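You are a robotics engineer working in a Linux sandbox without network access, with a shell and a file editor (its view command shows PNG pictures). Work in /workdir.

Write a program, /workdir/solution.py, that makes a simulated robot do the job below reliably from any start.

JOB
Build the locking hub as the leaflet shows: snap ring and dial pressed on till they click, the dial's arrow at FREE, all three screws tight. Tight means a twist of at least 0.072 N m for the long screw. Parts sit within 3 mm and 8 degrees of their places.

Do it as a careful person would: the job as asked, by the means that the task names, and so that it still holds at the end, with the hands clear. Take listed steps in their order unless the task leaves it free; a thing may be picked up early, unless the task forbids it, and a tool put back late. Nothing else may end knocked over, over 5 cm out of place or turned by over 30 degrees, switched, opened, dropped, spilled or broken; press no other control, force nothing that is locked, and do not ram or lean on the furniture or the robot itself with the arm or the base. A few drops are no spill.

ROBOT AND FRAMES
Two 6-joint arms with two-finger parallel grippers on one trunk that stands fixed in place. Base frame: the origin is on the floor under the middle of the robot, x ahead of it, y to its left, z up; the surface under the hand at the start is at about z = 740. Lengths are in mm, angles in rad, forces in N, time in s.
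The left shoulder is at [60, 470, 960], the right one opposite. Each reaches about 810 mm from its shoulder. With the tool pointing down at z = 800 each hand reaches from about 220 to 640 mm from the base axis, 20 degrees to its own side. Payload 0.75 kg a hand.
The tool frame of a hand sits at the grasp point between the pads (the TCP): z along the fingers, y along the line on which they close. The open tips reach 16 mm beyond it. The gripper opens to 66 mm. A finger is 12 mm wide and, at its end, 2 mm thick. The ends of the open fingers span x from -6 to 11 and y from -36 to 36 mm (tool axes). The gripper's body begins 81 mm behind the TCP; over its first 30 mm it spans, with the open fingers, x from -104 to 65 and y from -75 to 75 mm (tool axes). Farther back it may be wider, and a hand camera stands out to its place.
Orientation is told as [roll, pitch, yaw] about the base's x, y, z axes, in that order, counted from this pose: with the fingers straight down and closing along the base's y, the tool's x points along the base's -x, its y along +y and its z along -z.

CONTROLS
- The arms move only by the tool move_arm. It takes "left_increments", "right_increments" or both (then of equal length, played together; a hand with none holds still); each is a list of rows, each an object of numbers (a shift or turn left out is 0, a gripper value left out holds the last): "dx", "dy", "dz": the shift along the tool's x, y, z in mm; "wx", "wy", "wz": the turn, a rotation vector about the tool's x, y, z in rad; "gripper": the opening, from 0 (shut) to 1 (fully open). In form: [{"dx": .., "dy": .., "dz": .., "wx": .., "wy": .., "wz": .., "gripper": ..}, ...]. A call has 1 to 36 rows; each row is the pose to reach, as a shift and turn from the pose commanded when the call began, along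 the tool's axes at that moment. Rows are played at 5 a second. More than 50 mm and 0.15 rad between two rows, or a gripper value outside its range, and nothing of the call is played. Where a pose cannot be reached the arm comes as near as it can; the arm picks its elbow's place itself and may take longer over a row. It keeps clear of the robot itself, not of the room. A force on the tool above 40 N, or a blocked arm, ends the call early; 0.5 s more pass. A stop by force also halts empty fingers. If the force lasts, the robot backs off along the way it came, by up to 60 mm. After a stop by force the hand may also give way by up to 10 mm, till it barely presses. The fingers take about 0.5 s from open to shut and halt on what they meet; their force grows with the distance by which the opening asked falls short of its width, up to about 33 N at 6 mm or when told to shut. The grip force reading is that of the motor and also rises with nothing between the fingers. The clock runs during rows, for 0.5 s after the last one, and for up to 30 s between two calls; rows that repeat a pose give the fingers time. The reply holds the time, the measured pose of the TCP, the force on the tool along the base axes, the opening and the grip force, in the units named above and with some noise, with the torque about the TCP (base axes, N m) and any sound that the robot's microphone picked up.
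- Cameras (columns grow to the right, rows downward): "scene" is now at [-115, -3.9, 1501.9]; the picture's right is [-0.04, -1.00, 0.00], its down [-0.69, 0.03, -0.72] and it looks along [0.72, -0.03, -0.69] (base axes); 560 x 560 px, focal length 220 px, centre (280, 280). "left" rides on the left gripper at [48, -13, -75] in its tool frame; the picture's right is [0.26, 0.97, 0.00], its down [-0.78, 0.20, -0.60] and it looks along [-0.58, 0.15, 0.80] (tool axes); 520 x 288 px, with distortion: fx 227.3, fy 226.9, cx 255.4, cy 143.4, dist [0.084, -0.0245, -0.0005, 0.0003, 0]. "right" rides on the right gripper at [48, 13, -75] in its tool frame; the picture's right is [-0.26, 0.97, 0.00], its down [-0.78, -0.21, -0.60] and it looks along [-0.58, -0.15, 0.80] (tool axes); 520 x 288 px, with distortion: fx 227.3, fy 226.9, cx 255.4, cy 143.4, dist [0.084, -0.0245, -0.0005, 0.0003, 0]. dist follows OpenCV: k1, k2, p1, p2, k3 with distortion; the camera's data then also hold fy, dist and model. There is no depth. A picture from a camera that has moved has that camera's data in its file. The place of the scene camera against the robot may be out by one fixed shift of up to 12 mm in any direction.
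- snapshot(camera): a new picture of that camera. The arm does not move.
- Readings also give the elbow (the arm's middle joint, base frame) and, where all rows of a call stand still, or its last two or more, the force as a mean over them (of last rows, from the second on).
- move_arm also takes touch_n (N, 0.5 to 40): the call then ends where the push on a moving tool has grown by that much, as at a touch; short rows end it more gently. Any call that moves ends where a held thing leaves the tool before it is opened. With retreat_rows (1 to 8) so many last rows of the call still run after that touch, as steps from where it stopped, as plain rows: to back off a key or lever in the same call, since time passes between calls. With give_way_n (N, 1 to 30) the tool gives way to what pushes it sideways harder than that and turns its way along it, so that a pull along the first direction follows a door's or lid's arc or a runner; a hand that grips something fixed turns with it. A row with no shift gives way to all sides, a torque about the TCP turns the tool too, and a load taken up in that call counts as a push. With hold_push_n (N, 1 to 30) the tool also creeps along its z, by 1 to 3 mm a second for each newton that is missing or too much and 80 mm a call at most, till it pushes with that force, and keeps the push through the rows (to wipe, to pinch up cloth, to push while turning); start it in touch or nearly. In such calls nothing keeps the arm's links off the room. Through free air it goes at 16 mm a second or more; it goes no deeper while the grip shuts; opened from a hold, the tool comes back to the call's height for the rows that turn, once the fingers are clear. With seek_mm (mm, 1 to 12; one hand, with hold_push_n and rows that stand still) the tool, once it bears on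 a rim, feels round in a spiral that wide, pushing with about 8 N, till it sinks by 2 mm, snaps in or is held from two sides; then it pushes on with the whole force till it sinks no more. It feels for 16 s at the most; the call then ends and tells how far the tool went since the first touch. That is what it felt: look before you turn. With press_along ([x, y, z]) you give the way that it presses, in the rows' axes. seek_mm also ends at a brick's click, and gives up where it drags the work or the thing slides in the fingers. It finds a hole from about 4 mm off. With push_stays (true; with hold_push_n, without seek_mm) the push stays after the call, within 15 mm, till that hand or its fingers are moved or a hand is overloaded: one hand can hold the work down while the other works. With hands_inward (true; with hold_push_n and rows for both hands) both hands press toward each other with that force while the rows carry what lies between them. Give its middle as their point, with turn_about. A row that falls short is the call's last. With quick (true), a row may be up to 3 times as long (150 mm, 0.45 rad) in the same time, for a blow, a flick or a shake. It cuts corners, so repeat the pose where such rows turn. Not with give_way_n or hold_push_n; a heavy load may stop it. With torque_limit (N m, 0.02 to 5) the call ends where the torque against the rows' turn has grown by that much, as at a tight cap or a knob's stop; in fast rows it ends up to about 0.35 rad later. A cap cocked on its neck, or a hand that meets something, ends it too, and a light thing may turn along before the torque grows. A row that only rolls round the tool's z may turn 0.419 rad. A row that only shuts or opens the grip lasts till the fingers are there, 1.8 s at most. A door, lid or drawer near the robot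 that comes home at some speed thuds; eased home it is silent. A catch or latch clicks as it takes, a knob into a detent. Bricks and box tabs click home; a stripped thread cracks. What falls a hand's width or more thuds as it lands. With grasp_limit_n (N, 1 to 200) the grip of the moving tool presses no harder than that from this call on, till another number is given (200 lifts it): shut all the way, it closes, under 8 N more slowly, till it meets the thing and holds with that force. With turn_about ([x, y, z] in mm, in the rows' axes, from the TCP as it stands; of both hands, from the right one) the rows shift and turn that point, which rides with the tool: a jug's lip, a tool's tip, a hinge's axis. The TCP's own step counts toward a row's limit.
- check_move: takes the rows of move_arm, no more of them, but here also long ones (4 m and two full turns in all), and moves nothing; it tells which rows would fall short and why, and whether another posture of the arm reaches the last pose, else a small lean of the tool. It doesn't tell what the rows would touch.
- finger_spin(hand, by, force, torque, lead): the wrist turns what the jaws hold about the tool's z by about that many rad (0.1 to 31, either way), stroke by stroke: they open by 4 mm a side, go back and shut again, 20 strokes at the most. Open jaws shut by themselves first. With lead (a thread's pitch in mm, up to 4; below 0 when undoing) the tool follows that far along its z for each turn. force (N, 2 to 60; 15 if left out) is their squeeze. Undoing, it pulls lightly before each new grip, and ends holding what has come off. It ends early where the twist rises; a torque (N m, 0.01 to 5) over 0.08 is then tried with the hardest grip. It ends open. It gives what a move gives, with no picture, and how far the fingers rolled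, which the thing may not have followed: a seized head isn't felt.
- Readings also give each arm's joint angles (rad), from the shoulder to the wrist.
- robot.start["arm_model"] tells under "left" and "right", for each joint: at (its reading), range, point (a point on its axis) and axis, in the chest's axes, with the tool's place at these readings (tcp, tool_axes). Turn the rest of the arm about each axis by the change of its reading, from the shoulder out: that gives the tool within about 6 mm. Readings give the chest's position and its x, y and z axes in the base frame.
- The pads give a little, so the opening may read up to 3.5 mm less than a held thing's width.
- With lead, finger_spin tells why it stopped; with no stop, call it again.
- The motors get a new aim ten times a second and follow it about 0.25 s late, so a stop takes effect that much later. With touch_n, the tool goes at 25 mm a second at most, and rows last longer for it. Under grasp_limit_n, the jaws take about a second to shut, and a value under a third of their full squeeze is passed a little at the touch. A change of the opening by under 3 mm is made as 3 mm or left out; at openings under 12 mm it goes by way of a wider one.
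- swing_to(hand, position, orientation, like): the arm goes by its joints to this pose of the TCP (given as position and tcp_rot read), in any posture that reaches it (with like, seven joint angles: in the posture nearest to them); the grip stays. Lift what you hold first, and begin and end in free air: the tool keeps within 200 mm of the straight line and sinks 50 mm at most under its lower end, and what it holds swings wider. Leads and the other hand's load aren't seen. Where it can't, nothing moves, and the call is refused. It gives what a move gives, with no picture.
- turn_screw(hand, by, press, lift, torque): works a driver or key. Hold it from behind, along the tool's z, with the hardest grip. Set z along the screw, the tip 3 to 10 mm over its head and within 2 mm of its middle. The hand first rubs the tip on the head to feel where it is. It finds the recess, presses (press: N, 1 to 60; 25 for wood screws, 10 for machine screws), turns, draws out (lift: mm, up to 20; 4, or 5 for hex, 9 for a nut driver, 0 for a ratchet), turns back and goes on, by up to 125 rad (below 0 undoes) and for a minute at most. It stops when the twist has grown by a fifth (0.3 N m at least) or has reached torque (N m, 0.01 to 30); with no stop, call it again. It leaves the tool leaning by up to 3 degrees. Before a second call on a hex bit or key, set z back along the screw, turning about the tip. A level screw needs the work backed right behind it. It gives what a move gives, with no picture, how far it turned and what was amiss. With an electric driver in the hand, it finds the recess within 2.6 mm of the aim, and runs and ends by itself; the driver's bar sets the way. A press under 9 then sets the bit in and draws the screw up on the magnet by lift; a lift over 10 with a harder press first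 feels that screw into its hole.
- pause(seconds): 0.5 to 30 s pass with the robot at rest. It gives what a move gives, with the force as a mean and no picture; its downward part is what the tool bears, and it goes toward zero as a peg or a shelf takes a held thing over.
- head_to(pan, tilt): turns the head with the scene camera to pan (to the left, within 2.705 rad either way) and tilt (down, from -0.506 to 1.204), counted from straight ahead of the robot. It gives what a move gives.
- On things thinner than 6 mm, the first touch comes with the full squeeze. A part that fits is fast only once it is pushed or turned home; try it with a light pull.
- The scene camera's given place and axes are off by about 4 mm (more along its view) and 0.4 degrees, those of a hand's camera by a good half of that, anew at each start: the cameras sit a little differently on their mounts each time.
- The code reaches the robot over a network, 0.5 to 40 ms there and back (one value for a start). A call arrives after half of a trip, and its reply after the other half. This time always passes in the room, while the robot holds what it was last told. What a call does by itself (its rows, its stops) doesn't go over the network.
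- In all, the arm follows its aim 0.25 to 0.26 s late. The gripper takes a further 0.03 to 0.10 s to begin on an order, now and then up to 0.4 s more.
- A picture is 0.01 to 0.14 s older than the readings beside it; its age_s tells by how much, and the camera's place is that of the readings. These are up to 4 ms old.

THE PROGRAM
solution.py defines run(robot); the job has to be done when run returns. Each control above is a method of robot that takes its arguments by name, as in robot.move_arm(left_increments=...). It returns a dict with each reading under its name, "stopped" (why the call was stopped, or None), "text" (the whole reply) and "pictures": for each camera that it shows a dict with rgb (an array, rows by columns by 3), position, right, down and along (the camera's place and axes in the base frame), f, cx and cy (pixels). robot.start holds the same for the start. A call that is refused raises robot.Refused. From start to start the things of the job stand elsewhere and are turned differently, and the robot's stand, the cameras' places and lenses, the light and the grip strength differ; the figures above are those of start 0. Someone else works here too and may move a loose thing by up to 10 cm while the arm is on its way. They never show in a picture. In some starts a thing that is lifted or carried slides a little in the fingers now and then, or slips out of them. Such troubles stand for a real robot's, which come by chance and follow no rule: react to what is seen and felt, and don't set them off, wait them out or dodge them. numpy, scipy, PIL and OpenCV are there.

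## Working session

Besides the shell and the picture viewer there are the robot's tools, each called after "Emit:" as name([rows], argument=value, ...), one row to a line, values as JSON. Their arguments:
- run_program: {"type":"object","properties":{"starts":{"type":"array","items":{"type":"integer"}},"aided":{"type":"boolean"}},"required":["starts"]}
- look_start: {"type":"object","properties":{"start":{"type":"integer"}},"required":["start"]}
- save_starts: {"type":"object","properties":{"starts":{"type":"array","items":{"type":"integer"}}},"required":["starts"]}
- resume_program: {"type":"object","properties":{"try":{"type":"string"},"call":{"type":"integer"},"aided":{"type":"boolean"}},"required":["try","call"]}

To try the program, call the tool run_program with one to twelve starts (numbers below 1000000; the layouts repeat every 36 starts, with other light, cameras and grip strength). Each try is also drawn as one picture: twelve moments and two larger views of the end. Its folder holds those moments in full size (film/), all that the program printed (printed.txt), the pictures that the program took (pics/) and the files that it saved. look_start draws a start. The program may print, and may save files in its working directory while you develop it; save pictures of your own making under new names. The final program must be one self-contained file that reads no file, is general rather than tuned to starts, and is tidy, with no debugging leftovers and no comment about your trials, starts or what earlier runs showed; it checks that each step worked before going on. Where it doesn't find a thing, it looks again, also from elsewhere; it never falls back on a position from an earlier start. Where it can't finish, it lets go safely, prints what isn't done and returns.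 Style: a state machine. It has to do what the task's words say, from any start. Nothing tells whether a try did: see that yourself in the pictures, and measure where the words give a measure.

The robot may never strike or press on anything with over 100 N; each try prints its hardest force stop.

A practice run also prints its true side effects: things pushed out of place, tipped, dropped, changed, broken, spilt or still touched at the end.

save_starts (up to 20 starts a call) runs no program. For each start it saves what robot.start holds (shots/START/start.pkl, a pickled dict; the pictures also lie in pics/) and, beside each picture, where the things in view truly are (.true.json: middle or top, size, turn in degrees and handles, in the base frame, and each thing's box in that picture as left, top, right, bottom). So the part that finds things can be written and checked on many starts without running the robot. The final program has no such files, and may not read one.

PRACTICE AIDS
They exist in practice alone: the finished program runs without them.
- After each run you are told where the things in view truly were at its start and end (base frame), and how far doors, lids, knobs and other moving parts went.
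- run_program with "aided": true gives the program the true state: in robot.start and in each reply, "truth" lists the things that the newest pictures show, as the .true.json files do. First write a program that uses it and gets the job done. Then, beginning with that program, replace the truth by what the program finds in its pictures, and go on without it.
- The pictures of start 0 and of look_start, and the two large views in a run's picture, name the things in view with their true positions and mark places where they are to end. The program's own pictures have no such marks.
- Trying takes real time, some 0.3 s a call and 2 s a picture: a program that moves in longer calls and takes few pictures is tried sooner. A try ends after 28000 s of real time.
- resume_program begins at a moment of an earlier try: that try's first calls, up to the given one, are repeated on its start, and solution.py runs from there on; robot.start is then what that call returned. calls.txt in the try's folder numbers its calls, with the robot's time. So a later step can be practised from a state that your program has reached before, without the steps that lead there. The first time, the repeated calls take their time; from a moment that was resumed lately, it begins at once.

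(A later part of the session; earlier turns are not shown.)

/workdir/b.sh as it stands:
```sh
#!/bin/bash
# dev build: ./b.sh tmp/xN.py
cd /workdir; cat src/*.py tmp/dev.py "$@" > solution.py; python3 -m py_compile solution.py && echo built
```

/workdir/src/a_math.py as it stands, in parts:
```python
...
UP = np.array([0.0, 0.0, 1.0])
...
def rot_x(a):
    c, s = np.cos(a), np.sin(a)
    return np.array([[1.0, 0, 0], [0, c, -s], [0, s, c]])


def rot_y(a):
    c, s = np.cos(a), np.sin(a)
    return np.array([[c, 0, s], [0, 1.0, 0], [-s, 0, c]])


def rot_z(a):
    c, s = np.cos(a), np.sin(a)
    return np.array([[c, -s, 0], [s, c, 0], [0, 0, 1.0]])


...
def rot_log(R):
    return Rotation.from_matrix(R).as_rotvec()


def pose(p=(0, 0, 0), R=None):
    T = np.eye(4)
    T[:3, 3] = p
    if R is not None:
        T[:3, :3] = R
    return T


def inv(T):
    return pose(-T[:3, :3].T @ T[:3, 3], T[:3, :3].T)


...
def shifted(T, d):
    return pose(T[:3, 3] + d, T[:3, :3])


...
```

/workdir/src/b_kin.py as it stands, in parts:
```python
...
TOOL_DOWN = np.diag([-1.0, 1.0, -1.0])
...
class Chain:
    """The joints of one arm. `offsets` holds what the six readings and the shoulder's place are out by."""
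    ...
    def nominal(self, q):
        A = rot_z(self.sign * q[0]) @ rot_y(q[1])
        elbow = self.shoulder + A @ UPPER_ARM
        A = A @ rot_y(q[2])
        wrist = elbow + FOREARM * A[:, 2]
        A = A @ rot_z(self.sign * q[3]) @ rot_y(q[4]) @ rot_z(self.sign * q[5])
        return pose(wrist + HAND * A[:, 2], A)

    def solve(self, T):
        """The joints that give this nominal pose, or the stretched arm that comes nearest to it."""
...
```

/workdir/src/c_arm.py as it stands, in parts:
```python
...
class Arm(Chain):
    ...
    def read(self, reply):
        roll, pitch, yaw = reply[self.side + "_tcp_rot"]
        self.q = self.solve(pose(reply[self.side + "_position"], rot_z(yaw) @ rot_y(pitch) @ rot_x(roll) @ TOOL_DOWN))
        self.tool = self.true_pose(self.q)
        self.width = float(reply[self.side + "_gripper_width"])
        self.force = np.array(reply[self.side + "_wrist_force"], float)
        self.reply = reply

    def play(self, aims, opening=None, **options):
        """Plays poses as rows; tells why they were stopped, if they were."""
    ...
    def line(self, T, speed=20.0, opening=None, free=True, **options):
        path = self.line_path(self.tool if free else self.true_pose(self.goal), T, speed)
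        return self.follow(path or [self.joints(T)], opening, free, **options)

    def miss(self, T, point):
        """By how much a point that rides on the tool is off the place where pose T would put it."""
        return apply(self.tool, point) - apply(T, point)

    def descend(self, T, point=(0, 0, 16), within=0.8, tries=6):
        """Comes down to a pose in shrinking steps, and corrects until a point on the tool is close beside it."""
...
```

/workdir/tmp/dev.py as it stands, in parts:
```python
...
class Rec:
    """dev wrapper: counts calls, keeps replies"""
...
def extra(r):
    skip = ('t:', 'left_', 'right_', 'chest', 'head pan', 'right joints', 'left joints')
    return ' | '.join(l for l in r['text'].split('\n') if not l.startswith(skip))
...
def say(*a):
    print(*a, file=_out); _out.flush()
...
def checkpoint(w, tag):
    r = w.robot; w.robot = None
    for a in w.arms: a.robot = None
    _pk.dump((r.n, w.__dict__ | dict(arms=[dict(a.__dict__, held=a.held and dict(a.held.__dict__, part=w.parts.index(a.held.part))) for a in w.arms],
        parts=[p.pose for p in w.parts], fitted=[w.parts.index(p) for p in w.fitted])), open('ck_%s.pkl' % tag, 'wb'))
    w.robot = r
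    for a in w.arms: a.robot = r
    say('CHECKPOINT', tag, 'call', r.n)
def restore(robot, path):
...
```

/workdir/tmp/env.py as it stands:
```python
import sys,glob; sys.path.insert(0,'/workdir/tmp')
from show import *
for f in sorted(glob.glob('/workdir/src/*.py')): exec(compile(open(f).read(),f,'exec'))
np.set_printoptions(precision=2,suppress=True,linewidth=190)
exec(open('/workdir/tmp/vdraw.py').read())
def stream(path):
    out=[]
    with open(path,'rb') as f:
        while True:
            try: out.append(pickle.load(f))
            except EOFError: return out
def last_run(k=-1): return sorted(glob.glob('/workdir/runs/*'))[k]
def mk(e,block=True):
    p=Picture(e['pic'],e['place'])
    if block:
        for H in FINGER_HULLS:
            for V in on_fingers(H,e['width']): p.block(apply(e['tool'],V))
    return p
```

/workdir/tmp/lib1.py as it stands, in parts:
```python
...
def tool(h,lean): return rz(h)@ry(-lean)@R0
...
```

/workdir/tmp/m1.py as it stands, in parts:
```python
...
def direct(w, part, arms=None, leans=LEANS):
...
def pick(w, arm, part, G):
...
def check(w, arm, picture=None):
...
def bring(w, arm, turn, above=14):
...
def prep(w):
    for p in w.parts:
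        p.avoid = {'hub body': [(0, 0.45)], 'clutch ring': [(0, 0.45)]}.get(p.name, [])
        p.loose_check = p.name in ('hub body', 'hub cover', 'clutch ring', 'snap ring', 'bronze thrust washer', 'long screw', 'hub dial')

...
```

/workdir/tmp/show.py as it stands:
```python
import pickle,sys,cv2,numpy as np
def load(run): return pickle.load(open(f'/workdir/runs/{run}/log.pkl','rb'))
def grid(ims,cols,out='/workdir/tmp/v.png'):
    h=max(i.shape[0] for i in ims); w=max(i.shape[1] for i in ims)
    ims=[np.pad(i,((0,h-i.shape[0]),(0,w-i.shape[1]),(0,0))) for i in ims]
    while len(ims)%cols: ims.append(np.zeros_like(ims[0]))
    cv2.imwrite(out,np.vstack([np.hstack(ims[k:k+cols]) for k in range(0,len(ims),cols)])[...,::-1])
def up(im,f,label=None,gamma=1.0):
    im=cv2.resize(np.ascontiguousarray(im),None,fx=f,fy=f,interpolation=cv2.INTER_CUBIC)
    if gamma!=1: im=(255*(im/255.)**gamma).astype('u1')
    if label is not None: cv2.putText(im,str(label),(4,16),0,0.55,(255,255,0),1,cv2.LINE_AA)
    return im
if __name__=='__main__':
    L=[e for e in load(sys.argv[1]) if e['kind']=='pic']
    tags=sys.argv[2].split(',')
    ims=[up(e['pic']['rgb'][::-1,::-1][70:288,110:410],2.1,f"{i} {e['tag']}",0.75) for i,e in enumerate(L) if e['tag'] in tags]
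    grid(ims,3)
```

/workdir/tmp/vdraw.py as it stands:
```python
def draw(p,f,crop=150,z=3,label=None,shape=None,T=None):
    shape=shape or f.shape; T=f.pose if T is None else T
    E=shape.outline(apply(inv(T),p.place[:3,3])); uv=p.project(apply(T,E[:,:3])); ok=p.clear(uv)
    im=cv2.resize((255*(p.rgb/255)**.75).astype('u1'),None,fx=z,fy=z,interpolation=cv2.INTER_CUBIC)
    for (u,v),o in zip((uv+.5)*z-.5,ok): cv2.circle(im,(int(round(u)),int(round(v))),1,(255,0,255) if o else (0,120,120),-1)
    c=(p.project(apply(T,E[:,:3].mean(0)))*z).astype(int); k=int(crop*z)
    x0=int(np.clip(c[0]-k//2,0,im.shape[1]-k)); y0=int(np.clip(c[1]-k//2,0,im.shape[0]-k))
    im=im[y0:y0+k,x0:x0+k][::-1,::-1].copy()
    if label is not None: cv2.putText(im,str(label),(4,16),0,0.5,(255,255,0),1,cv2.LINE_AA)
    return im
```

```bash
cd /workdir && cat > tmp/f1.py <<'E'
exec(open('/workdir/tmp/env.py').read())
D=pickle.load(open('runs/015_start9/fr.pkl','rb')); c=Chain('left')
def rq(r,side='left'):
    roll,pitch,yaw=r[side+'_tcp_rot']; return c.solve(pose(r[side+'_position'],rot_z(yaw)@rot_y(pitch)@rot_x(roll)@TOOL_DOWN))
def jac(q):
    T=c.nominal(q); J=np.zeros((6,6))
    for j in range(6):
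        d=np.zeros(6); d[j]=1e-5; S=c.nominal(q+d); J[:3,j]=(S[:3,3]-T[:3,3])/1e-5/1000; J[3:,j]=rot_log(S[:3,:3]@T[:3,:3].T)/1e-5
    return J
print(D[3][1]['text'])
rows=[]
for cmd,r,n,tag in D:
    q=rq(r); aim=c.solve(cmd); w=np.r_[r['left_wrist_force'],r['left_ft_torque']]; tau=jac(q).T@w
    rows.append((tag,q,aim,tau,np.delete(np.array(r['left_joint angles']),2)))
for i,(tag,q,aim,tau,ja) in enumerate(rows[:92]):
    if tag[0]=='j':
        j=int(tag[1]); print(i,tag,'aim %.1f q %.1f e %.1f tau %.2f'%((aim[j]-rows[4][2][j])*1e3,(q[j]-rows[4][2][j])*1e3,(aim[j]-q[j])*1e3,tau[j]), ' | ',np.round((aim-q)*1e3,1),tau)
    else: print(i,tag,np.round((aim-q)*1e3,1),tau)
E
python3 tmp/f1.py
```

```text
t: 6.1
left_position: [541.5, 61.2, 859.4]
left_tcp_rot: [0.007, -0.499, -0.099]
left_wrist_force: [-5.5, 4.7, 0.5]
left_mean force: [-5.84, 5.81, 0.93]
left_ft_torque: [0.09, 0.13, 0.06]
left_gripper_width: 66.1
left_finger_force: 0.0
left_joint angles: [0.805, 0.86, 0.0, 0.965, -0.393, 0.965, 0.873]
left_elbow: [244.9, 278.2, 1110.0]
right_position: [339.1, -93.2, 973.0]
right_tcp_rot: [-0.012, 0.012, 0.004]
right_wrist_force: [1.1, 2.2, 1.7]
right_mean force: [2.01, 2.71, 1.12]
right_ft_torque: [-0.11, 0.12, 0.02]
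right_gripper_width: 66.1
right_finger_force: 0.0
right_joint angles: [0.932, 0.414, 0.0, 1.285, 0.003, 1.463, 0.929]
right_elbow: [164.2, -328.9, 1211.0]
left joints allow a turn about the tool's z of: [3.84, -2.094]
chest position: [0.1, 0.1, 960.1]
chest axes: [[1.0, 0.0, 0.0], [0.0, 1.0, 0.0], [0.0, 0.0, 1.0]]
head pan, tilt: [0.059, 0.705]
0 start [ 0.  0.  0. -0.  0. -0.] [ 0.26 -0.47 -0.43  0.13 -0.04 -0.01]
1 still [ 0.  -0.1 -0.3 -0.   0.3  0. ] [-0.01 -0.28 -0.5  -0.03 -0.05 -0.02]
2 travel [  1.6  -6.5  10.7   0.5 -15.    0.2] [-0.94  0.64  2.32  0.08  1.95  0.03]
3 still [  1.6  -6.4  10.5   0.8 -12.   -0. ] [-0.07  0.57  1.78  0.24  1.44  0.02]
4 still [  0.8  -6.7  10.3   1.2 -11.9  -1.1] [-0.06  0.67  1.91  0.26  1.52  0.02]
5 j0 aim 3.0 q -1.1 e 4.1 tau -0.74  |  [  4.1  -6.7  10.5   0.4 -11.1   1.4] [-0.74  0.31  1.1  -0.1   1.01 -0.02]
6 j0 aim 6.0 q 1.2 e 4.8 tau 0.12  |  [  4.8  -7.5  12.4  -0.6 -11.5   3.8] [ 0.12 -0.89 -0.04  0.06  0.4   0.01]
7 j0 aim 9.0 q 4.7 e 4.3 tau -0.39  |  [ 4.3 -4.9  6.2  0.9 -5.7  1.5] [-0.39 -0.54 -0.21 -0.09  0.17  0.01]
8 j0 aim 12.0 q 7.2 e 4.8 tau 0.05  |  [ 4.8 -6.5  9.1  0.7 -7.   1.4] [ 0.05 -0.63 -0.7  -0.04 -0.23  0.02]
9 j0 aim 9.0 q 7.2 e 1.8 tau -0.58  |  [ 1.8 -6.5  9.1  0.7 -7.   1.4] [-0.58  0.17  0.5  -0.04  0.44  0.03]
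10 j0 aim 6.0 q 7.4 e -1.4 tau 0.21  |  [-1.4 -7.6 10.7  1.4 -8.4  2.8] [0.21 0.02 0.25 0.09 0.26 0.01]
11 j0 aim 3.0 q 4.7 e -1.7 tau 0.64  |  [-1.7 -7.8 10.1  2.5 -5.4  4.3] [ 0.64 -0.37 -0.58 -0.01 -0.34 -0.03]
12 j0 aim 0.0 q 2.7 e -2.7 tau 0.32  |  [-2.7 -6.1  7.6  1.9 -3.8  2.6] [ 0.32 -0.83 -0.7   0.01 -0.28  0.01]
13 j0 aim -3.0 q -0.5 e -2.5 tau 0.37  |  [-2.5 -7.2  5.6  0.9 -2.1  4.2] [ 0.37 -1.3  -1.82 -0.09 -0.98  0.05]
14 j0 aim -6.0 q -3.0 e -3.0 tau 0.48  |  [-3.  -7.8  6.   1.4 -2.5  0.8] [ 0.48  0.12 -0.    0.13 -0.07 -0.01]
15 j0 aim -3.0 q -3.0 e 0.0 tau 0.34  |  [ 0.  -7.3  4.7  1.7 -1.7  0.4] [ 0.34 -0.87 -1.15 -0.03 -0.6   0.03]
16 j0 aim 0.0 q -3.2 e 3.2 tau 0.00  |  [ 3.2 -7.6  5.3  1.5 -2.   0.6] [ 0.    0.2   0.56  0.09  0.37 -0.01]
17 j1 aim 9.0 q 7.6 e 1.4 tau -1.05  |  [ 1.5  1.4  4.2  6.7 -2.7 -2.4] [ 0.11 -1.05 -0.75 -0.13 -0.17 -0.02]
18 j1 aim 18.0 q 23.5 e -5.5 tau 0.39  |  [  0.9  -5.5  10.5   4.4 -13.9  -1.7] [-0.11  0.39  1.2   0.1   0.92 -0.03]
19 j1 aim 27.0 q 22.9 e 4.1 tau -1.13  |  [ 1.1  4.1  1.8  3.9 -0.6 -0.4] [-0.14 -1.13 -0.53 -0.08 -0.05  0.02]
20 j1 aim 36.0 q 34.1 e 1.9 tau 0.17  |  [ 1.9  1.9  2.3  3.4 -1.2  1.9] [-0.48  0.17  1.36  0.01  1.09 -0.01]
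21 j1 aim 27.0 q 34.6 e -7.6 tau 0.01  |  [ 1.7 -7.6  3.3  3.1 -4.5  3.8] [ 0.09  0.01  0.37  0.04  0.28 -0.04]
22 j1 aim 18.0 q 34.2 e -16.2 tau 1.25  |  [  1.4 -16.2   0.3   3.9  -2.3   2.4] [0.37 1.25 0.66 0.26 0.01 0.02]
23 j1 aim 9.0 q 34.9 e -25.9 tau 1.53  |  [  1.3 -25.9   3.    0.5  -6.1   3.2] [ 0.08  1.53  0.71  0.12 -0.04  0.01]
24 j1 aim 0.0 q 34.0 e -34.0 tau 2.19  |  [  1.5 -34.   12.1   0.6 -13.3   6.3] [-0.01  2.19  1.17  0.21  0.03  0.03]
25 j1 aim -9.0 q 24.6 e -33.6 tau 0.90  |  [  2.  -33.6   9.8   1.3 -11.7   5.8] [ 0.54  0.9  -0.76  0.14 -1.04  0.02]
26 j1 aim -18.0 q 17.0 e -35.0 tau 1.49  |  [  1.  -35.   11.    5.2 -12.    1.7] [ 0.42  1.49 -0.38  0.2  -0.97  0.03]
27 j1 aim -9.0 q 17.5 e -26.5 tau 0.96  |  [  0.6 -26.5  13.4   4.4 -13.5   1.6] [ 0.22  0.96  0.06  0.01 -0.35 -0.07]
28 j1 aim 0.0 q 16.3 e -16.3 tau -0.23  |  [  1.1 -16.3  11.1   6.3  -9.6  -4.8] [ 0.04 -0.23 -0.56 -0.   -0.3   0.04]
29 j2 aim 6.0 q -10.5 e 16.5 tau -1.78  |  [  1.1 -16.1  16.5   5.3  -9.4   1.8] [ 0.79 -0.7  -1.78 -0.09 -1.24 -0.  ]
30 j2 aim 12.0 q 3.2 e 8.8 tau -0.33  |  [  1.1 -16.    8.8   6.1  -1.8   0.7] [ 0.15  0.32 -0.33  0.04 -0.49  0.01]
31 j2 aim 18.0 q 11.0 e 7.0 tau 0.67  |  [  1.  -15.5   7.    5.4  -4.9   0.6] [-0.33  0.86  0.67 -0.01  0.16 -0.03]
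32 j2 aim 24.0 q 12.6 e 11.4 tau -2.28  |  [  0.8 -15.   11.4   6.   -5.7   0.7] [ 0.75 -1.   -2.28 -0.11 -1.56 -0.03]
33 j2 aim 18.0 q 12.0 e 6.0 tau -0.41  |  [  0.7 -15.4   6.    6.   -6.    0.7] [-0.19 -0.02 -0.41 -0.08 -0.37  0.  ]
34 j2 aim 12.0 q 7.1 e 4.9 tau 1.81  |  [  0.8 -15.5   4.9   6.  -10.    1.4] [-0.62  1.76  1.81  0.18  0.8   0.03]
35 j2 aim 6.0 q 0.3 e 5.7 tau 1.46  |  [  1.3 -15.1   5.7   2.   -8.5   2.7] [-0.19  1.21  1.46  0.16  0.83  0.01]
36 j2 aim 0.0 q -13.9 e 13.9 tau 0.13  |  [  0.7 -16.   13.9   1.1 -15.8   2.4] [0.22 0.18 0.13 0.13 0.1  0.02]
37 j2 aim -6.0 q -22.2 e 16.2 tau 0.75  |  [  0.3 -16.3  16.2   2.7 -20.7   0.1] [ 0.17  0.57  0.75  0.18  0.47 -0.01]
38 j2 aim -12.0 q -24.2 e 12.2 tau 0.18  |  [  0.9 -16.2  12.2   1.7 -17.4   5.3] [ 0.2   0.09  0.18 -0.01  0.22 -0.04]
39 j2 aim -6.0 q -13.1 e 7.1 tau -2.13  |  [  0.4 -14.2   7.1   7.5  -3.1  -4.8] [ 0.39 -0.96 -2.13 -0.15 -1.42 -0.01]
40 j2 aim 0.0 q -15.4 e 15.4 tau -0.54  |  [  0.3 -15.2  15.4   6.9  -7.1  -4.2] [ 0.63 -0.27 -0.54  0.08 -0.45  0.02]
41 j3 aim 6.0 q 0.1 e 5.9 tau 0.15  |  [  0.5 -14.9  16.3   5.9 -15.9  -2.1] [-0.62  1.65  2.42  0.15  1.41 -0.  ]
42 j3 aim 12.0 q 4.2 e 7.8 tau -0.07  |  [  0.4 -15.5  16.8   7.8 -11.6   1. ] [ 0.7  -0.81 -1.55 -0.07 -0.97 -0.  ]
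43 j3 aim 18.0 q 17.6 e 0.4 tau -0.03  |  [  0.5 -14.7  13.3   0.4  -9.4   2.6] [-0.28  0.62  0.23 -0.03 -0.13 -0.  ]
44 j3 aim 24.0 q 17.9 e 6.1 tau -0.02  |  [  0.6 -14.8  13.9   6.1 -11.2   2.9] [-0.62  0.65  0.88 -0.02  0.45  0.01]
45 j3 aim 18.0 q 17.8 e 0.2 tau -0.08  |  [  0.4 -14.5  13.3   0.2 -10.9   2.6] [-0.23  0.05 -0.15 -0.08 -0.16  0.01]
46 j3 aim 12.0 q 11.4 e 0.6 tau -0.06  |  [  0.4 -14.7  14.9   0.6 -11.    2. ] [-0.41 -0.11 -0.02 -0.06  0.04  0.02]
47 j3 aim 6.0 q 6.2 e -0.2 tau 0.11  |  [  0.5 -14.2  14.3  -0.2 -11.3   2.7] [0.08 0.24 0.31 0.11 0.13 0.  ]
48 j3 aim 0.0 q -2.2 e 2.2 tau 0.03  |  [  0.1 -14.4  14.7   2.2 -12.    0.2] [ 0.01  0.3  -0.38  0.03 -0.44  0.05]
49 j3 aim -6.0 q -5.3 e -0.7 tau -0.02  |  [  0.3 -12.7  11.3  -0.7  -6.6   2.4] [ 0.24 -0.53 -1.19 -0.02 -0.75  0.05]
50 j3 aim -12.0 q -9.4 e -2.6 tau 0.06  |  [  0.6 -13.9  13.6  -2.6  -7.2   5.9] [ 0.69 -0.58 -1.19  0.06 -0.76  0.04]
51 j3 aim -6.0 q -10.1 e 4.1 tau 0.04  |  [  0.6 -13.9  13.5   4.1  -7.9   3.7] [-0.54  0.88  1.22  0.04  0.66 -0.  ]
52 j3 aim 0.0 q 0.9 e -0.9 tau 0.16  |  [  0.4 -14.   14.   -0.9  -8.6   5.6] [ 0.28  0.49  1.1   0.16  0.65 -0.02]
53 j4 aim 6.0 q 11.1 e -5.1 tau -0.39  |  [  0.6 -14.8  15.8  -2.7  -5.1   6.4] [ 0.44  0.3  -0.21  0.07 -0.39 -0.01]
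54 j4 aim 12.0 q 19.9 e -7.9 tau -0.32  |  [  1.  -14.1  14.1   2.8  -7.9   2.4] [ 0.18 -0.43 -0.52 -0.06 -0.32 -0.02]
55 j4 aim 18.0 q 19.6 e -1.6 tau -0.28  |  [  1.1 -13.8  13.5   2.8  -1.6   2.4] [ 0.11 -0.02 -0.22 -0.01 -0.28 -0.05]
56 j4 aim 24.0 q 39.0 e -15.0 tau 0.76  |  [  0.7 -16.2  21.   -1.  -15.    8.6] [0.14 0.48 1.18 0.16 0.76 0.  ]
57 j4 aim 18.0 q 27.9 e -9.9 tau -0.68  |  [  0.5 -14.4  16.5   3.5  -9.9   2.3] [ 0.63 -0.7  -1.15  0.09 -0.68  0.04]
58 j4 aim 12.0 q 28.4 e -16.4 tau 0.66  |  [  0.3 -14.6  17.3   3.4 -16.4   2.4] [-0.15  0.06  0.77  0.07  0.66  0.01]
59 j4 aim 6.0 q 18.6 e -12.6 tau -0.53  |  [ -0.1 -14.6  17.2   4.7 -12.6   1.1] [ 0.43 -0.64 -0.98 -0.   -0.53  0.04]
60 j4 aim 0.0 q 18.6 e -18.6 tau 0.28  |  [ -0.1 -14.6  17.2   4.7 -18.6   1.1] [-0.14 -0.02  0.28  0.03  0.28  0.02]
61 j4 aim -6.0 q 12.9 e -18.9 tau 0.20  |  [  0.6 -15.   19.1   1.8 -18.9   6.4] [-0.26  0.25  0.26 -0.01  0.2   0.03]
62 j4 aim -12.0 q 12.7 e -24.7 tau 1.42  |  [  0.4 -15.5  20.7   3.4 -24.7   5.7] [0.05 0.64 1.78 0.24 1.42 0.01]
63 j4 aim -6.0 q 8.7 e -14.7 tau 0.11  |  [ -0.4 -15.3  19.8   3.3 -14.7   1.2] [-0.38  0.1   0.06 -0.12  0.11 -0.02]
64 j4 aim 0.0 q 7.0 e -7.0 tau -1.19  |  [ -0.1 -14.3  16.1   1.7  -7.    2.4] [ 0.3  -0.6  -1.61 -0.07 -1.19  0.03]
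65 j5 aim 6.0 q 3.5 e 2.5 tau 0.05  |  [ -0.3 -14.9  17.9   3.4 -13.3   2.5] [0.23 1.18 1.28 0.33 0.52 0.05]
66 j5 aim 12.0 q 3.2 e 8.8 tau 0.03  |  [ -0.2 -15.3  18.6   3.2 -13.5   8.8] [-0.03  0.41  0.67  0.14  0.32  0.03]
67 j5 aim 18.0 q 8.7 e 9.3 tau -0.04  |  [  0.3 -13.5  15.6   2.1 -10.9   9.3] [-0.   -0.47 -0.47 -0.09 -0.22 -0.04]
68 j5 aim 24.0 q 15.7 e 8.3 tau -0.03  |  [  0.3 -13.6  15.3   2.  -10.5   8.3] [-0.4  -0.31 -0.29 -0.2  -0.1  -0.03]
69 j5 aim 18.0 q 15.7 e 2.3 tau -0.03  |  [  0.3 -13.6  15.3   2.  -10.5   2.3] [-0.12  0.13 -0.22 -0.07 -0.32 -0.03]
70 j5 aim 12.0 q 7.6 e 4.4 tau -0.03  |  [  0.7 -14.1  16.7  -0.5 -12.1   4.4] [ 0.74 -0.17 -0.33  0.06 -0.2  -0.03]
71 j5 aim 6.0 q -0.6 e 6.6 tau -0.03  |  [  0.2 -14.6  17.6  -1.5 -13.1   6.6] [-0.09  0.9   1.44  0.11  0.89 -0.03]
72 j5 aim 0.0 q -1.0 e 1.0 tau -0.01  |  [  0.2 -15.1  18.9  -1.8 -13.8   1. ] [ 0.09  0.48  1.07  0.13  0.7  -0.01]
73 j5 aim -6.0 q -4.8 e -1.2 tau 0.05  |  [  1.1 -14.8  13.8   1.2  -3.3  -1.2] [ 0.49 -1.29 -2.08 -0.09 -1.24  0.05]
74 j5 aim -12.0 q -11.9 e -0.1 tau 0.00  |  [  0.7 -14.2  12.7   3.1  -7.4  -0.1] [0.36 0.24 0.63 0.16 0.32 0.  ]
75 j5 aim -6.0 q -12.0 e 6.0 tau 0.04  |  [  0.7 -14.1  12.8   3.1  -7.6   6. ] [-0.96  0.95  1.18 -0.04  0.62  0.04]
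76 j5 aim 0.0 q -6.3 e 6.3 tau -0.07  |  [  0.9 -13.8  12.2   2.5  -6.8   6.3] [ 0.31  0.34  0.24  0.02  0.04 -0.07]
77 rand [ 4.2 -2.3 11.6 -0.1 -5.   7.6] [-0.82 -0.6   0.37 -0.1   0.54  0.03]
78 rand [ -1.8  -8.2  16.6   2.5 -16.    5.5] [-0.59 -0.04  0.73 -0.05  0.79  0.03]
79 rand [ -0.7 -18.4   2.1  -1.6  -9.3   7.4] [ 0.33  0.48  0.44  0.06  0.23 -0.03]
80 rand [ -1.2 -20.5  10.9  -1.9  -5.7  10.4] [-0.07  0.45  0.18  0.15 -0.12  0.08]
81 rand [  4.3 -33.8  12.   -2.7  -9.8   4.4] [ 0.68  0.47 -1.46 -0.04 -1.42 -0.03]
82 rand [  2.4 -22.1   9.7   2.8  -7.3   6.8] [ 0.8   0.29 -1.01  0.03 -1.14 -0.04]
83 rand [  3.6 -28.3   9.7   1.9  -9.3  -2.5] [ 0.77  0.68 -1.25  0.14 -1.43  0.05]
84 rand [  5.6 -17.6   7.3   1.8   1.5   3.6] [ 0.44 -0.37 -1.98 -0.15 -1.69 -0.01]
85 rand [ 3.4 -0.6  5.8  2.7 -6.3  1. ] [0.04 0.43 2.01 0.33 1.51 0.05]
86 rand [  4.4 -30.8  15.4   3.5 -11.5   3.6] [ 0.91  0.72 -0.66  0.11 -0.9  -0.04]
87 rand [ -0.9 -10.9   8.8  -2.1  -8.7   3.7] [-0.18  0.78  1.85  0.26  1.24  0.05]
88 rand [ 2.  -3.2  6.   0.7 -5.5  4.9] [-0.37  0.48  0.83 -0.04  0.58 -0.02]
89 rand [ -4.4  -2.7  12.8   7.5 -12.    0.1] [ 0.94 -0.28  0.12  0.16  0.17 -0.03]
90 rand [  5.6 -20.9  10.8  -2.9 -10.4   6.9] [ 0.96  0.01 -1.65  0.15 -1.42  0.06]
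91 rand [ 1.7 -3.7  2.5  2.4 -4.6  6.7] [-0.9   0.96  2.24  0.14  1.54  0.03]
```

```bash
cd /workdir && cat >> tmp/f1.py <<'E'
print('=====')
for i,(tag,q,aim,tau,ja) in enumerate(rows):
    if 3<i<42 or 92<i<150:
        cmd=D[i][0]; T=c.nominal(q)
        print(i,tag,'q-ja',np.round((q-ja)*1e3,1),'aim-ja',np.round((aim-ja)*1e3,0),'cart',T[:3,3]-cmd[:3,3])
E
python3 tmp/f1.py | sed -n '/=====/,$p'
```

```text
=====
4 still q-ja [-0.4  0.8  0.5 -1.3 -0.6  3.4] aim-ja [  0.  -6.  11.  -0. -13.   2.] cart [ 0.68  1.08 -1.1 ]
5 j0 q-ja [-0.7  0.8  0.4 -0.4 -1.4  0.9] aim-ja [  3.  -6.  11.  -0. -13.   2.] cart [ 2.01  2.42 -1.1 ]
6 j0 q-ja [ 0.6  1.7 -1.5  0.5  0.9 -1.5] aim-ja [  5.  -6.  11.  -0. -11.   2.] cart [ 2.45  2.46 -1.  ]
7 j0 q-ja [ 0.1 -1.   4.6 -0.9 -3.9  0.9] aim-ja [  4.  -6.  11.  -0. -10.   2.] cart [ 2.09  2.29 -1.1 ]
8 j0 q-ja [-0.4  0.6  1.7 -0.8 -2.6  0.9] aim-ja [  4.  -6.  11.  -0. -10.   2.] cart [ 2.53  2.32 -1.2 ]
9 j0 q-ja [-0.4 -1.4  1.7 -0.8 -2.6  0.9] aim-ja [  1.  -8.  11.  -0. -10.   2.] cart [ 1.29  0.89 -1.2 ]
10 j0 q-ja [-0.2 -0.3  0.1 -1.5 -1.2  1.5] aim-ja [ -2.  -8.  11.  -0. -10.   4.] cart [ 0.15 -0.54 -1.3 ]
11 j0 q-ja [ 0.1 -0.1  0.7 -2.6 -0.2  4.1] aim-ja [-2. -8. 11. -0. -6.  8.] cart [ 0.31 -0.98 -1.4 ]
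12 j0 q-ja [ 0.1 -1.8  3.2 -1.  -1.8  1.7] aim-ja [-3. -8. 11.  1. -6.  4.] cart [-0.32 -1.42 -1.2 ]
13 j0 q-ja [-0.1 -0.7  1.2  0.  -1.4  0.2] aim-ja [-3. -8.  7.  1. -4.  4.] cart [-0.65 -1.26 -2.6 ]
14 j0 q-ja [-0.6 -0.1 -0.2 -0.5 -1.   1.6] aim-ja [-4. -8.  6.  1. -4.  2.] cart [-0.78 -1.41 -2.8 ]
15 j0 q-ja [-0.6 -0.6  1.1 -0.7 -1.8  1. ] aim-ja [-1. -8.  6.  1. -4.  1.] cart [ 0.35  0.14 -2.9 ]
16 j0 q-ja [-0.7 -0.3  0.5 -0.6 -1.6  1.7] aim-ja [ 2. -8.  6.  1. -4.  2.] cart [ 1.68  1.58 -2.9 ]
17 j1 q-ja [-1.1 -0.3 -0.4 -1.8  0.1  1.7] aim-ja [ 0.  1.  4.  5. -3. -1.] cart [2.02 0.91 2.66]
18 j1 q-ja [-0.5  1.6 -1.7 -1.4  1.4  3.1] aim-ja [  0.  -4.   9.   3. -13.   1.] cart [ 0.99  1.61 -0.2 ]
19 j1 q-ja [-0.6  1.   0.  -0.9  0.   2.7] aim-ja [ 0.  5.  2.  3. -1.  2.] cart [1.5  0.27 3.44]
20 j1 q-ja [-1.5  0.2 -0.5  1.5 -1.3  0.5] aim-ja [ 0.  2.  2.  5. -3.  2.] cart [1.64 0.8  2.17]
21 j1 q-ja [-1.3  0.7 -1.5 -0.2  1.   0.6] aim-ja [ 0. -7.  2.  3. -4.  4.] cart [ 0.6   1.87 -3.66]
22 j1 q-ja [-1.   0.3 -0.5 -1.  -0.3  2. ] aim-ja [  0. -16.  -0.   3.  -3.   4.] cart [-0.41  2.71 -9.9 ]
23 j1 q-ja [-0.9  1.  -3.2 -0.6  2.5  3.2] aim-ja [  0. -25.  -0.  -0.  -4.   6.] cart [ -1.48   3.21 -15.44]
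24 j1 q-ja [-1.1  0.1  0.7 -0.6 -1.3  2. ] aim-ja [  0. -34.  13.  -0. -15.   8.] cart [ -1.02   3.38 -17.7 ]
25 j1 q-ja [-1.6 -1.3  3.  -0.4 -0.9  0.6] aim-ja [  0. -35.  13.   1. -13.   6.] cart [ -0.83   3.71 -18.16]
26 j1 q-ja [-0.5  0.1  1.8 -0.3 -0.5  0.7] aim-ja [  0. -35.  13.   5. -13.   2.] cart [ -0.6    3.4  -18.43]
27 j1 q-ja [-0.2  0.6 -0.6 -1.5  1.   0.8] aim-ja [  0. -26.  13.   3. -13.   2.] cart [ -0.03   2.41 -12.36]
28 j1 q-ja [-0.7 -0.6  1.7 -1.4 -1.   2.1] aim-ja [  0. -17.  13.   5. -11.  -3.] cart [ 1.08  1.88 -6.4 ]
29 j2 q-ja [-0.7 -0.8  0.4 -0.4 -0.1  0.6] aim-ja [  0. -17.  17.   5. -10.   2.] cart [ 1.93  0.79 -4.42]
30 j2 q-ja [-0.7 -0.9 -0.  -1.1 -0.7  1.7] aim-ja [  0. -17.   9.   5.  -3.   2.] cart [ 1.39  0.98 -6.55]
31 j2 q-ja [-0.5  0.6  0.8 -0.5 -0.7  1.8] aim-ja [  0. -15.   8.   5.  -6.   2.] cart [ 0.66  1.67 -7.1 ]
32 j2 q-ja [-0.4  0.2  0.4 -1.1  0.1  1.7] aim-ja [  0. -15.  12.   5.  -6.   2.] cart [ 1.44  0.95 -5.25]
33 j2 q-ja [-0.3  0.5 -0.2 -1.1  0.4  1.7] aim-ja [  0. -15.   6.   5.  -6.   2.] cart [ 0.36  1.97 -7.4 ]
34 j2 q-ja [-0.4  0.6 -0.1 -1.1  0.5  1. ] aim-ja [  0. -15.   5.   5. -10.   2.] cart [-0.21  2.88 -8.15]
35 j2 q-ja [-0.8  0.2  0.1 -1.  -1.1 -0.3] aim-ja [  0. -15.   6.   1. -10.   2.] cart [-0.17  2.29 -7.82]
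36 j2 q-ja [-0.3  1.1 -0.1 -0.2 -0.7  2. ] aim-ja [  0. -15.  14.   1. -17.   4.] cart [ 0.18  1.68 -5.9 ]
37 j2 q-ja [ 0.1 -0.6  0.6 -1.8  1.2  2.3] aim-ja [  0. -17.  17.   1. -20.   2.] cart [ 0.13  2.06 -5.48]
38 j2 q-ja [-0.5 -0.7 -1.4 -0.8  0.9  1. ] aim-ja [  0. -17.  11.   1. -17.   6.] cart [-0.1   2.44 -6.77]
39 j2 q-ja [-0.  -0.7  2.7 -2.6 -4.4  2.2] aim-ja [  0. -15.  10.   5.  -8.  -3.] cart [ 1.03  1.16 -6.08]
40 j2 q-ja [ 0.1  0.3  0.4 -2.  -2.4  1.6] aim-ja [  0. -15.  16.   5. -10.  -3.] cart [ 1.88  0.28 -4.  ]
41 j3 q-ja [-0.1 -0.   1.5 -2.  -1.7  1.5] aim-ja [  0. -15.  18.   4. -18.  -1.] cart [ 1.19  1.54 -4.04]
93 still q-ja [-0.4 -0.1  0.4 -0.2 -0.8  2.6] aim-ja [ -6. -14.   8.   3.  -6.  -9.] cart [-0.7 -1.5 -3.9]
94 still q-ja [-0.5 -0.6  0.9 -0.2 -0.7  2.5] aim-ja [ -6. -14.   8.   3.  -6.  -9.] cart [-0.8 -1.4 -3.8]
95 j0 q-ja [-0.3 -1.2  1.4 -0.4 -1.4  3.2] aim-ja [ -3. -14.   8.   2.  -6.  -1.] cart [-0.39 -0.52 -3.7 ]
96 j0 q-ja [-0.4 -1.2 -1.  -0.4  1.1  3.1] aim-ja [  0. -14.   6.   2.  -4.  -1.] cart [ 0.23  0.56 -3.6 ]
97 j0 q-ja [ 0.7  1.  -0.9 -0.4  0.8  2.2] aim-ja [  3. -12.   6.   2.  -4.  -1.] cart [ 0.54  1.23 -3.7 ]
98 j0 q-ja [ 0.4  0.7 -0.8 -2.3  0.1  0.8] aim-ja [  3. -12.   6.  -0.  -2.  -1.] cart [ 1.07  1.11 -3.6 ]
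99 j0 q-ja [ 0.5  0.4 -0.4 -2.3 -0.   2. ] aim-ja [  0. -12.   6.  -0.  -2.   3.] cart [ 0.44  0.03 -3.6 ]
100 j0 q-ja [ 0.3 -0.7  0.6 -0.4 -1.3  2.6] aim-ja [ -3. -12.   6.   0.  -2.   3.] cart [-0.17 -1.24 -3.4 ]
101 j0 q-ja [ 0.3  0.3  1.6 -0.4 -1.2  2.5] aim-ja [ -3. -10.   6.  -0.  -2.   3.] cart [-0.39 -1.12 -3.2 ]
102 j0 q-ja [ 0.3  0.5 -0.9  0.5 -0.7  1.9] aim-ja [ -4. -10.   4.   0.  -1.   3.] cart [-0.4 -1.7 -3.2]
103 j0 q-ja [ 0.   0.4 -1.   0.5 -0.4  1.7] aim-ja [ -5. -10.   4.  -0.  -1.   3.] cart [-0.51 -1.98 -3.1 ]
104 j0 q-ja [ 0.3 -0.7 -0.3  0.9 -0.5  0.4] aim-ja [ -3. -10.   4.  -2.  -8.   1.] cart [-1.71 -1.06 -2.8 ]
105 j0 q-ja [ 0.9 -1.5  0.5 -0.8 -2.1  2.1] aim-ja [  0. -10.   4.  -2.  -8.   1.] cart [-1.11  0.02 -2.7 ]
106 j0 q-ja [ 0.7  0.6  0.  -0.8 -1.6  2. ] aim-ja [ 3. -8.  4. -2. -8.  1.] cart [-0.5  1.1 -2.6]
107 j1 q-ja [ 1.3  0.1  0.3 -3.4 -1.7  1.2] aim-ja [ 3.  1.  4. -2. -6. -3.] cart [0.97 0.59 1.08]
108 j1 q-ja [ 0.9 -0.6 -0.2 -1.  -1.5  2.6] aim-ja [ 3.  6.  4. -3. -6.  8.] cart [ 1.67 -0.13  3.44]
109 j1 q-ja [-0.5 -0.7  0.5 -1.  -2.3  1. ] aim-ja [ 1.  8.  4. -0. -4.  3.] cart [ 2.3  -0.16  4.1 ]
110 j1 q-ja [-0.5  0.8  0.2 -1.9  0.1  2.4] aim-ja [ 1.  5.  6. -0. -6.  3.] cart [1.86 0.19 2.85]
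111 j1 q-ja [-0.8 -1.3  0.2 -1.1 -0.1  1.6] aim-ja [ 1. -6.  8. -0. -9.  3.] cart [ 0.9   0.64 -0.2 ]
112 j1 q-ja [-0.7  0.4  0.7 -1.2 -1.6  0.5] aim-ja [  1. -13.   8.  -2.  -9.   3.] cart [-0.23  0.77 -3.76]
113 j1 q-ja [-1.1 -0.3  0.2 -0.9 -0.6  0.1] aim-ja [  1. -19.   8.  -2.  -8.   3.] cart [-0.63  1.09 -5.72]
114 j1 q-ja [ 0.1 -0.8  1.7 -2.3 -2.8  2.2] aim-ja [  1. -21.   8.  -2.  -9.   3.] cart [-1.2  1.1 -6.7]
115 j1 q-ja [-0.3 -0.1 -0.5 -0.7 -1.3  0.9] aim-ja [  1. -19.   8.  -2.  -8.   3.] cart [-0.34  0.59 -5.69]
116 j1 q-ja [-0.2 -0.3 -1.  -0.3  0.4  0.7] aim-ja [  1. -20.   8.  -2.  -8.   3.] cart [-0.56  0.57 -5.89]
117 j1 q-ja [-0.1 -0.2 -2.  -0.   3.   0.7] aim-ja [  1. -11.   8.  -2.  -2.   3.] cart [ 1.36 -0.41 -2.09]
118 j1 q-ja [-0.  -2.   2.1  0.2 -1.1  0.6] aim-ja [ 1. -2.  4. -2.  3.  3.] cart [ 1.4 -0.5  0.3]
119 j2 q-ja [ 0.5 -0.8 -0.  -1.7 -1.1 -0.5] aim-ja [ 1. -2.  9.  0. -1. -3.] cart [ 3.21 -0.9   1.5 ]
120 j2 q-ja [ 1.5 -1.5  1.2 -2.4 -2.   1.7] aim-ja [ 1. -2.  6. -2. -1. -3.] cart [ 1.72 -0.89  0.78]
121 j2 q-ja [ 0.7 -0.8 -1.3 -0.5  1.8  0.2] aim-ja [ 1. -2.  8.  2. -2. -6.] cart [ 2.65 -0.6   1.54]
122 j2 q-ja [-0.8 -1.3  1.3 -0.9 -0.4  1.7] aim-ja [-1. -2. 11.  0. -2. -1.] cart [ 3.08 -1.3   1.8 ]
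123 j2 q-ja [-0.7 -1.5  1.7 -1.  -2.6  1.9] aim-ja [-1. -2.  5. -0. -4.  1.] cart [ 0.85 -0.3   0.44]
124 j2 q-ja [-0.3 -1.2  1.6 -1.7 -2.   2.8] aim-ja [-1. -2.  6.  0. -8.  1.] cart [ 0.32 -0.09  0.58]
125 j2 q-ja [-1.1 -0.2 -0.2 -0.7  0.6  1. ] aim-ja [-1. -2.  2. -2. -2.  1.] cart [ 0.01 -0.1  -0.3 ]
126 j2 q-ja [-1.3 -0.6  0.1 -0.4 -0.6 -0.3] aim-ja [-1. -2.  6. -2. -9.  1.] cart [ 0.3 -0.2  0.7]
127 j2 q-ja [-0.6 -0.5  1.4 -0.8 -1.3  1.2] aim-ja [-1. -2.  2.  2. -8. -3.] cart [-1.1   0.89 -0.61]
128 j2 q-ja [-0.2 -0.6 -1.2 -0.6  0.2  1.4] aim-ja [-1. -2. -3.  2. -6. -3.] cart [-1.89  1.08 -1.13]
129 j2 q-ja [-1.1 -0.5 -1.4  1.3  0.9 -0.6] aim-ja [-1. -2.  3.  2. -4. -3.] cart [ 0.5  -0.01  0.29]
130 j2 q-ja [-1.2 -1.  -0.1 -0.1  0.3 -0.4] aim-ja [-1. -2.  9. -2. -6. -3.] cart [ 1.8 -1.   1.6]
131 j3 q-ja [-0.4  0.1 -0.4 -2.  -0.1  1.6] aim-ja [-1. -2.  8.  4. -6. -3.] cart [ 1.9  -0.06  1.  ]
132 j3 q-ja [-0.8 -1.1 -0.  -1.1 -0.3  1.4] aim-ja [-1. -2.  8.  0. -6.  4.] cart [ 1.69 -0.61  1.39]
133 j3 q-ja [-1.1 -1.   0.3 -1.1 -0.8  2.2] aim-ja [-1. -2.  8.  6. -6. -4.] cart [2.08 0.34 1.28]
134 j3 q-ja [-0.5 -0.9  0.8 -0.5 -2.   1.9] aim-ja [-1. -2.  9.  0. -8.  3.] cart [ 1.57 -0.81  1.37]
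135 j3 q-ja [-0.5 -0.9 -0.2 -0.5  0.   1.9] aim-ja [-1. -2.  8. -6. -6.  3.] cart [ 1.18 -1.66  1.38]
136 j3 q-ja [-1.  -0.8 -0.6 -1.5 -2.   1. ] aim-ja [-1. -2.  8. -4. -8. -1.] cart [ 1.59 -1.11  1.39]
137 j3 q-ja [-0.3 -1.3  0.7 -0.5 -0.4  1.9] aim-ja [-1. -2.  8.  1. -6. -1.] cart [ 1.4  -0.66  1.3 ]
138 j3 q-ja [-0.3 -1.1  0.8 -0.4 -0.6  1.9] aim-ja [-1. -2.  8. -5. -6. -1.] cart [ 1.  -1.5  1.2]
139 j3 q-ja [-0.9 -1.6  0.4 -1.6  0.7  0.4] aim-ja [-1. -2.  8. -4. -6. -1.] cart [ 1.2  -0.94  1.5 ]
140 j3 q-ja [-0.1 -0.3 -0.1 -2.6 -0.5  0.7] aim-ja [-1. -2.  8. -2. -6. -1.] cart [ 1.5  -0.89  1.09]
141 j3 q-ja [-0.9 -0.4  0.1 -0.8 -1.9  0.8] aim-ja [-1. -2.  8.  4. -6. -1.] cart [ 2.1  -0.14  1.1 ]
142 j3 q-ja [-0.2 -0.2  0.1 -0.8  1.6  2.3] aim-ja [-1. -2.  8.  0. -2. -1.] cart [ 1.8 -1.   1. ]
143 j4 q-ja [-0.1 -1.1  2.1 -1.9 -0.9  3.2] aim-ja [-1. -2.  8. -3.  4.  1.] cart [ 2.58 -1.71  0.9 ]
144 j4 q-ja [-0.1 -0.3  1.2 -1.1 -0.7  2.5] aim-ja [-1. -2.  8.  0.  3. -3.] cart [ 2.77 -1.42  0.79]
145 j4 q-ja [-0.3 -1.5  2.4 -0.9 -1.4  2.2] aim-ja [-1. -2.  8.  0. -5. -3.] cart [ 1.15 -0.64  0.97]
146 j4 q-ja [-0.3 -1.5  2.4 -0.9 -1.4  2.2] aim-ja [-1. -2.  8.  0.  1. -3.] cart [ 2.23 -1.15  0.94]
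147 j4 q-ja [-0.2 -1.7  2.8 -0.8 -1.5  2.3] aim-ja [-1. -2.  8.  0. -5. -3.] cart [ 1.05 -0.64  0.97]
148 j4 q-ja [-0.3 -1.5  2.4 -0.9 -1.4  2.2] aim-ja [ -1.  -2.   8.   0. -11.  -3.] cart [ 0.07 -0.12  0.99]
149 j4 q-ja [-0.2 -1.1  1.6 -0.4 -0.9  1. ] aim-ja [-1. -2.  8.  0. -7. -3.] cart [ 0.88 -0.61  1.  ]
```

```bash
cd /workdir
cat > tmp/x6.py <<'E'
def run(robot):
    robot=Rec(robot); w=restore(robot,'/workdir/runs/013_start9/ck_cal.pkl'); prep(w)
    part=w.parts[0]
    _, arm, G, turn, info = direct(w,part)[0]
    pick(w, arm, part, G)
    goal = bring(w, arm, turn)
    w.goal=goal; checkpoint(w,'hover')
    h=arm.held
    for off in ((0,0),(2,0),(0,2),(-2,0),(0,-3)):
        tip = h.pose[:3, 3]
        at = lambda z,o=(0,0): shifted(goal, [o[0],o[1],z - part.home[2, 3]]) @ inv(h.pose)
        arm.descend(at(2,off), tip, 0.8)
        say('over',off,arm.miss(at(0),tip))
        t0=arm.reply['t']
        down=list(map(float,-arm.tool[2,:3]))
        r=arm.play([arm.command]*3,hold_push_n=10,seek_mm=4,press_along=down)
        say('  seek',r,arm.miss(at(0),tip),'F',arm.force,'t',arm.reply['t']-t0,extra(arm.reply))
        check(w,arm)
        arm.goal=arm.q.copy()
        for k in range(6):
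            arm.play([shifted(arm.command,UP*8)]*2); say('   up',arm.miss(at(0),tip),arm.force)
            if arm.miss(at(0),tip)[2]>8: break
        arm.command=arm.nominal(arm.q)
        arm.line(at(14),5.0); arm.line(at(14),5.0)
        check(w,arm)
E
./b.sh tmp/m1.py tmp/x6.py
```

```text
built
```

Emit:
resume_program(try="013_start9", call=25, aided=true)

```text
start 9: the program ran to its end; ended at 203 s after 93 calls; force stops 0; side effects: hub dowel0 is still touched; picture: runs/016_start9/film.png
truly, at the start (base frame, mm): dowel pin middle [529.0, 403.0, 753.0], turned 177.0 degrees; dowel pin middle [682.0, 215.0, 753.0], turned 69.0 degrees; bronze thrust washer middle [436.0, 285.0, 766.0], turned -92.0 degrees; drive gear middle [412.0, 28.0, 750.0], turned -52.0 degrees; return spring middle [472.0, 133.0, 753.0], turned 32.0 degrees; hub body middle [451.0, -184.0, 757.0], turned -75.0 degrees; clutch ring middle [405.0, -306.0, 747.0], turned 58.0 degrees; nylon cam middle [590.0, -383.0, 753.0], turned 74.0 degrees; hub cover middle [661.0, -126.0, 750.0], turned 86.0 degrees; snap ring middle [429.0, 216.0, 767.0], turned -92.0 degrees; long screw middle [597.0, 320.0, 784.0], turned -85.0 degrees; long screw middle [601.0, 280.0, 784.0], turned -85.0 degrees; long screw middle [604.0, 240.0, 784.0], turned -85.0 degrees; hub dial middle [519.0, -293.0, 752.0], turned -135.0 degrees; gear board middle [470.0, 274.0, 753.0], turned -92.0 degrees; long screw holder middle [601.0, 280.0, 766.0], turned -85.0 degrees
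truly, at the end (base frame, mm): dowel pin middle [572.0, 58.0, 807.0], turned -137.0 degrees; bronze thrust washer middle [436.0, 285.0, 766.0], turned -92.0 degrees; drive gear middle [412.0, 28.0, 750.0], turned -52.0 degrees; return spring middle [472.0, 133.0, 753.0], turned 32.0 degrees; hub body middle [451.0, -184.0, 757.0], turned -75.0 degrees; clutch ring middle [405.0, -306.0, 747.0], turned 58.0 degrees; nylon cam middle [590.0, -383.0, 753.0], turned 74.0 degrees; hub cover middle [661.0, -126.0, 750.0], turned 86.0 degrees; snap ring middle [429.0, 216.0, 767.0], turned -92.0 degrees; hub dial middle [519.0, -293.0, 752.0], turned -135.0 degrees; long screw holder middle [601.0, 280.0, 766.0], turned -85.0 degrees; gear board middle [470.0, 274.0, 753.0], turned -92.0 degrees; hub leaflet middle [876.0, -2.0, 873.0], turned -95.0 degrees; stubby screwdriver middle [639.0, -283.0, 794.0], turned -83.0 degrees; screwdriver holder middle [637.0, -279.0, 760.0], turned -77.0 degrees
  [46] stopped: stopped in row 3 (left hand): it sank and bears again, or is held from two sides; the commanded pose is now the measured one
  [63] stopped: stopped in row 3 (left hand): it sank and bears again, or is held from two sides; the commanded pose is now the measured one
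```

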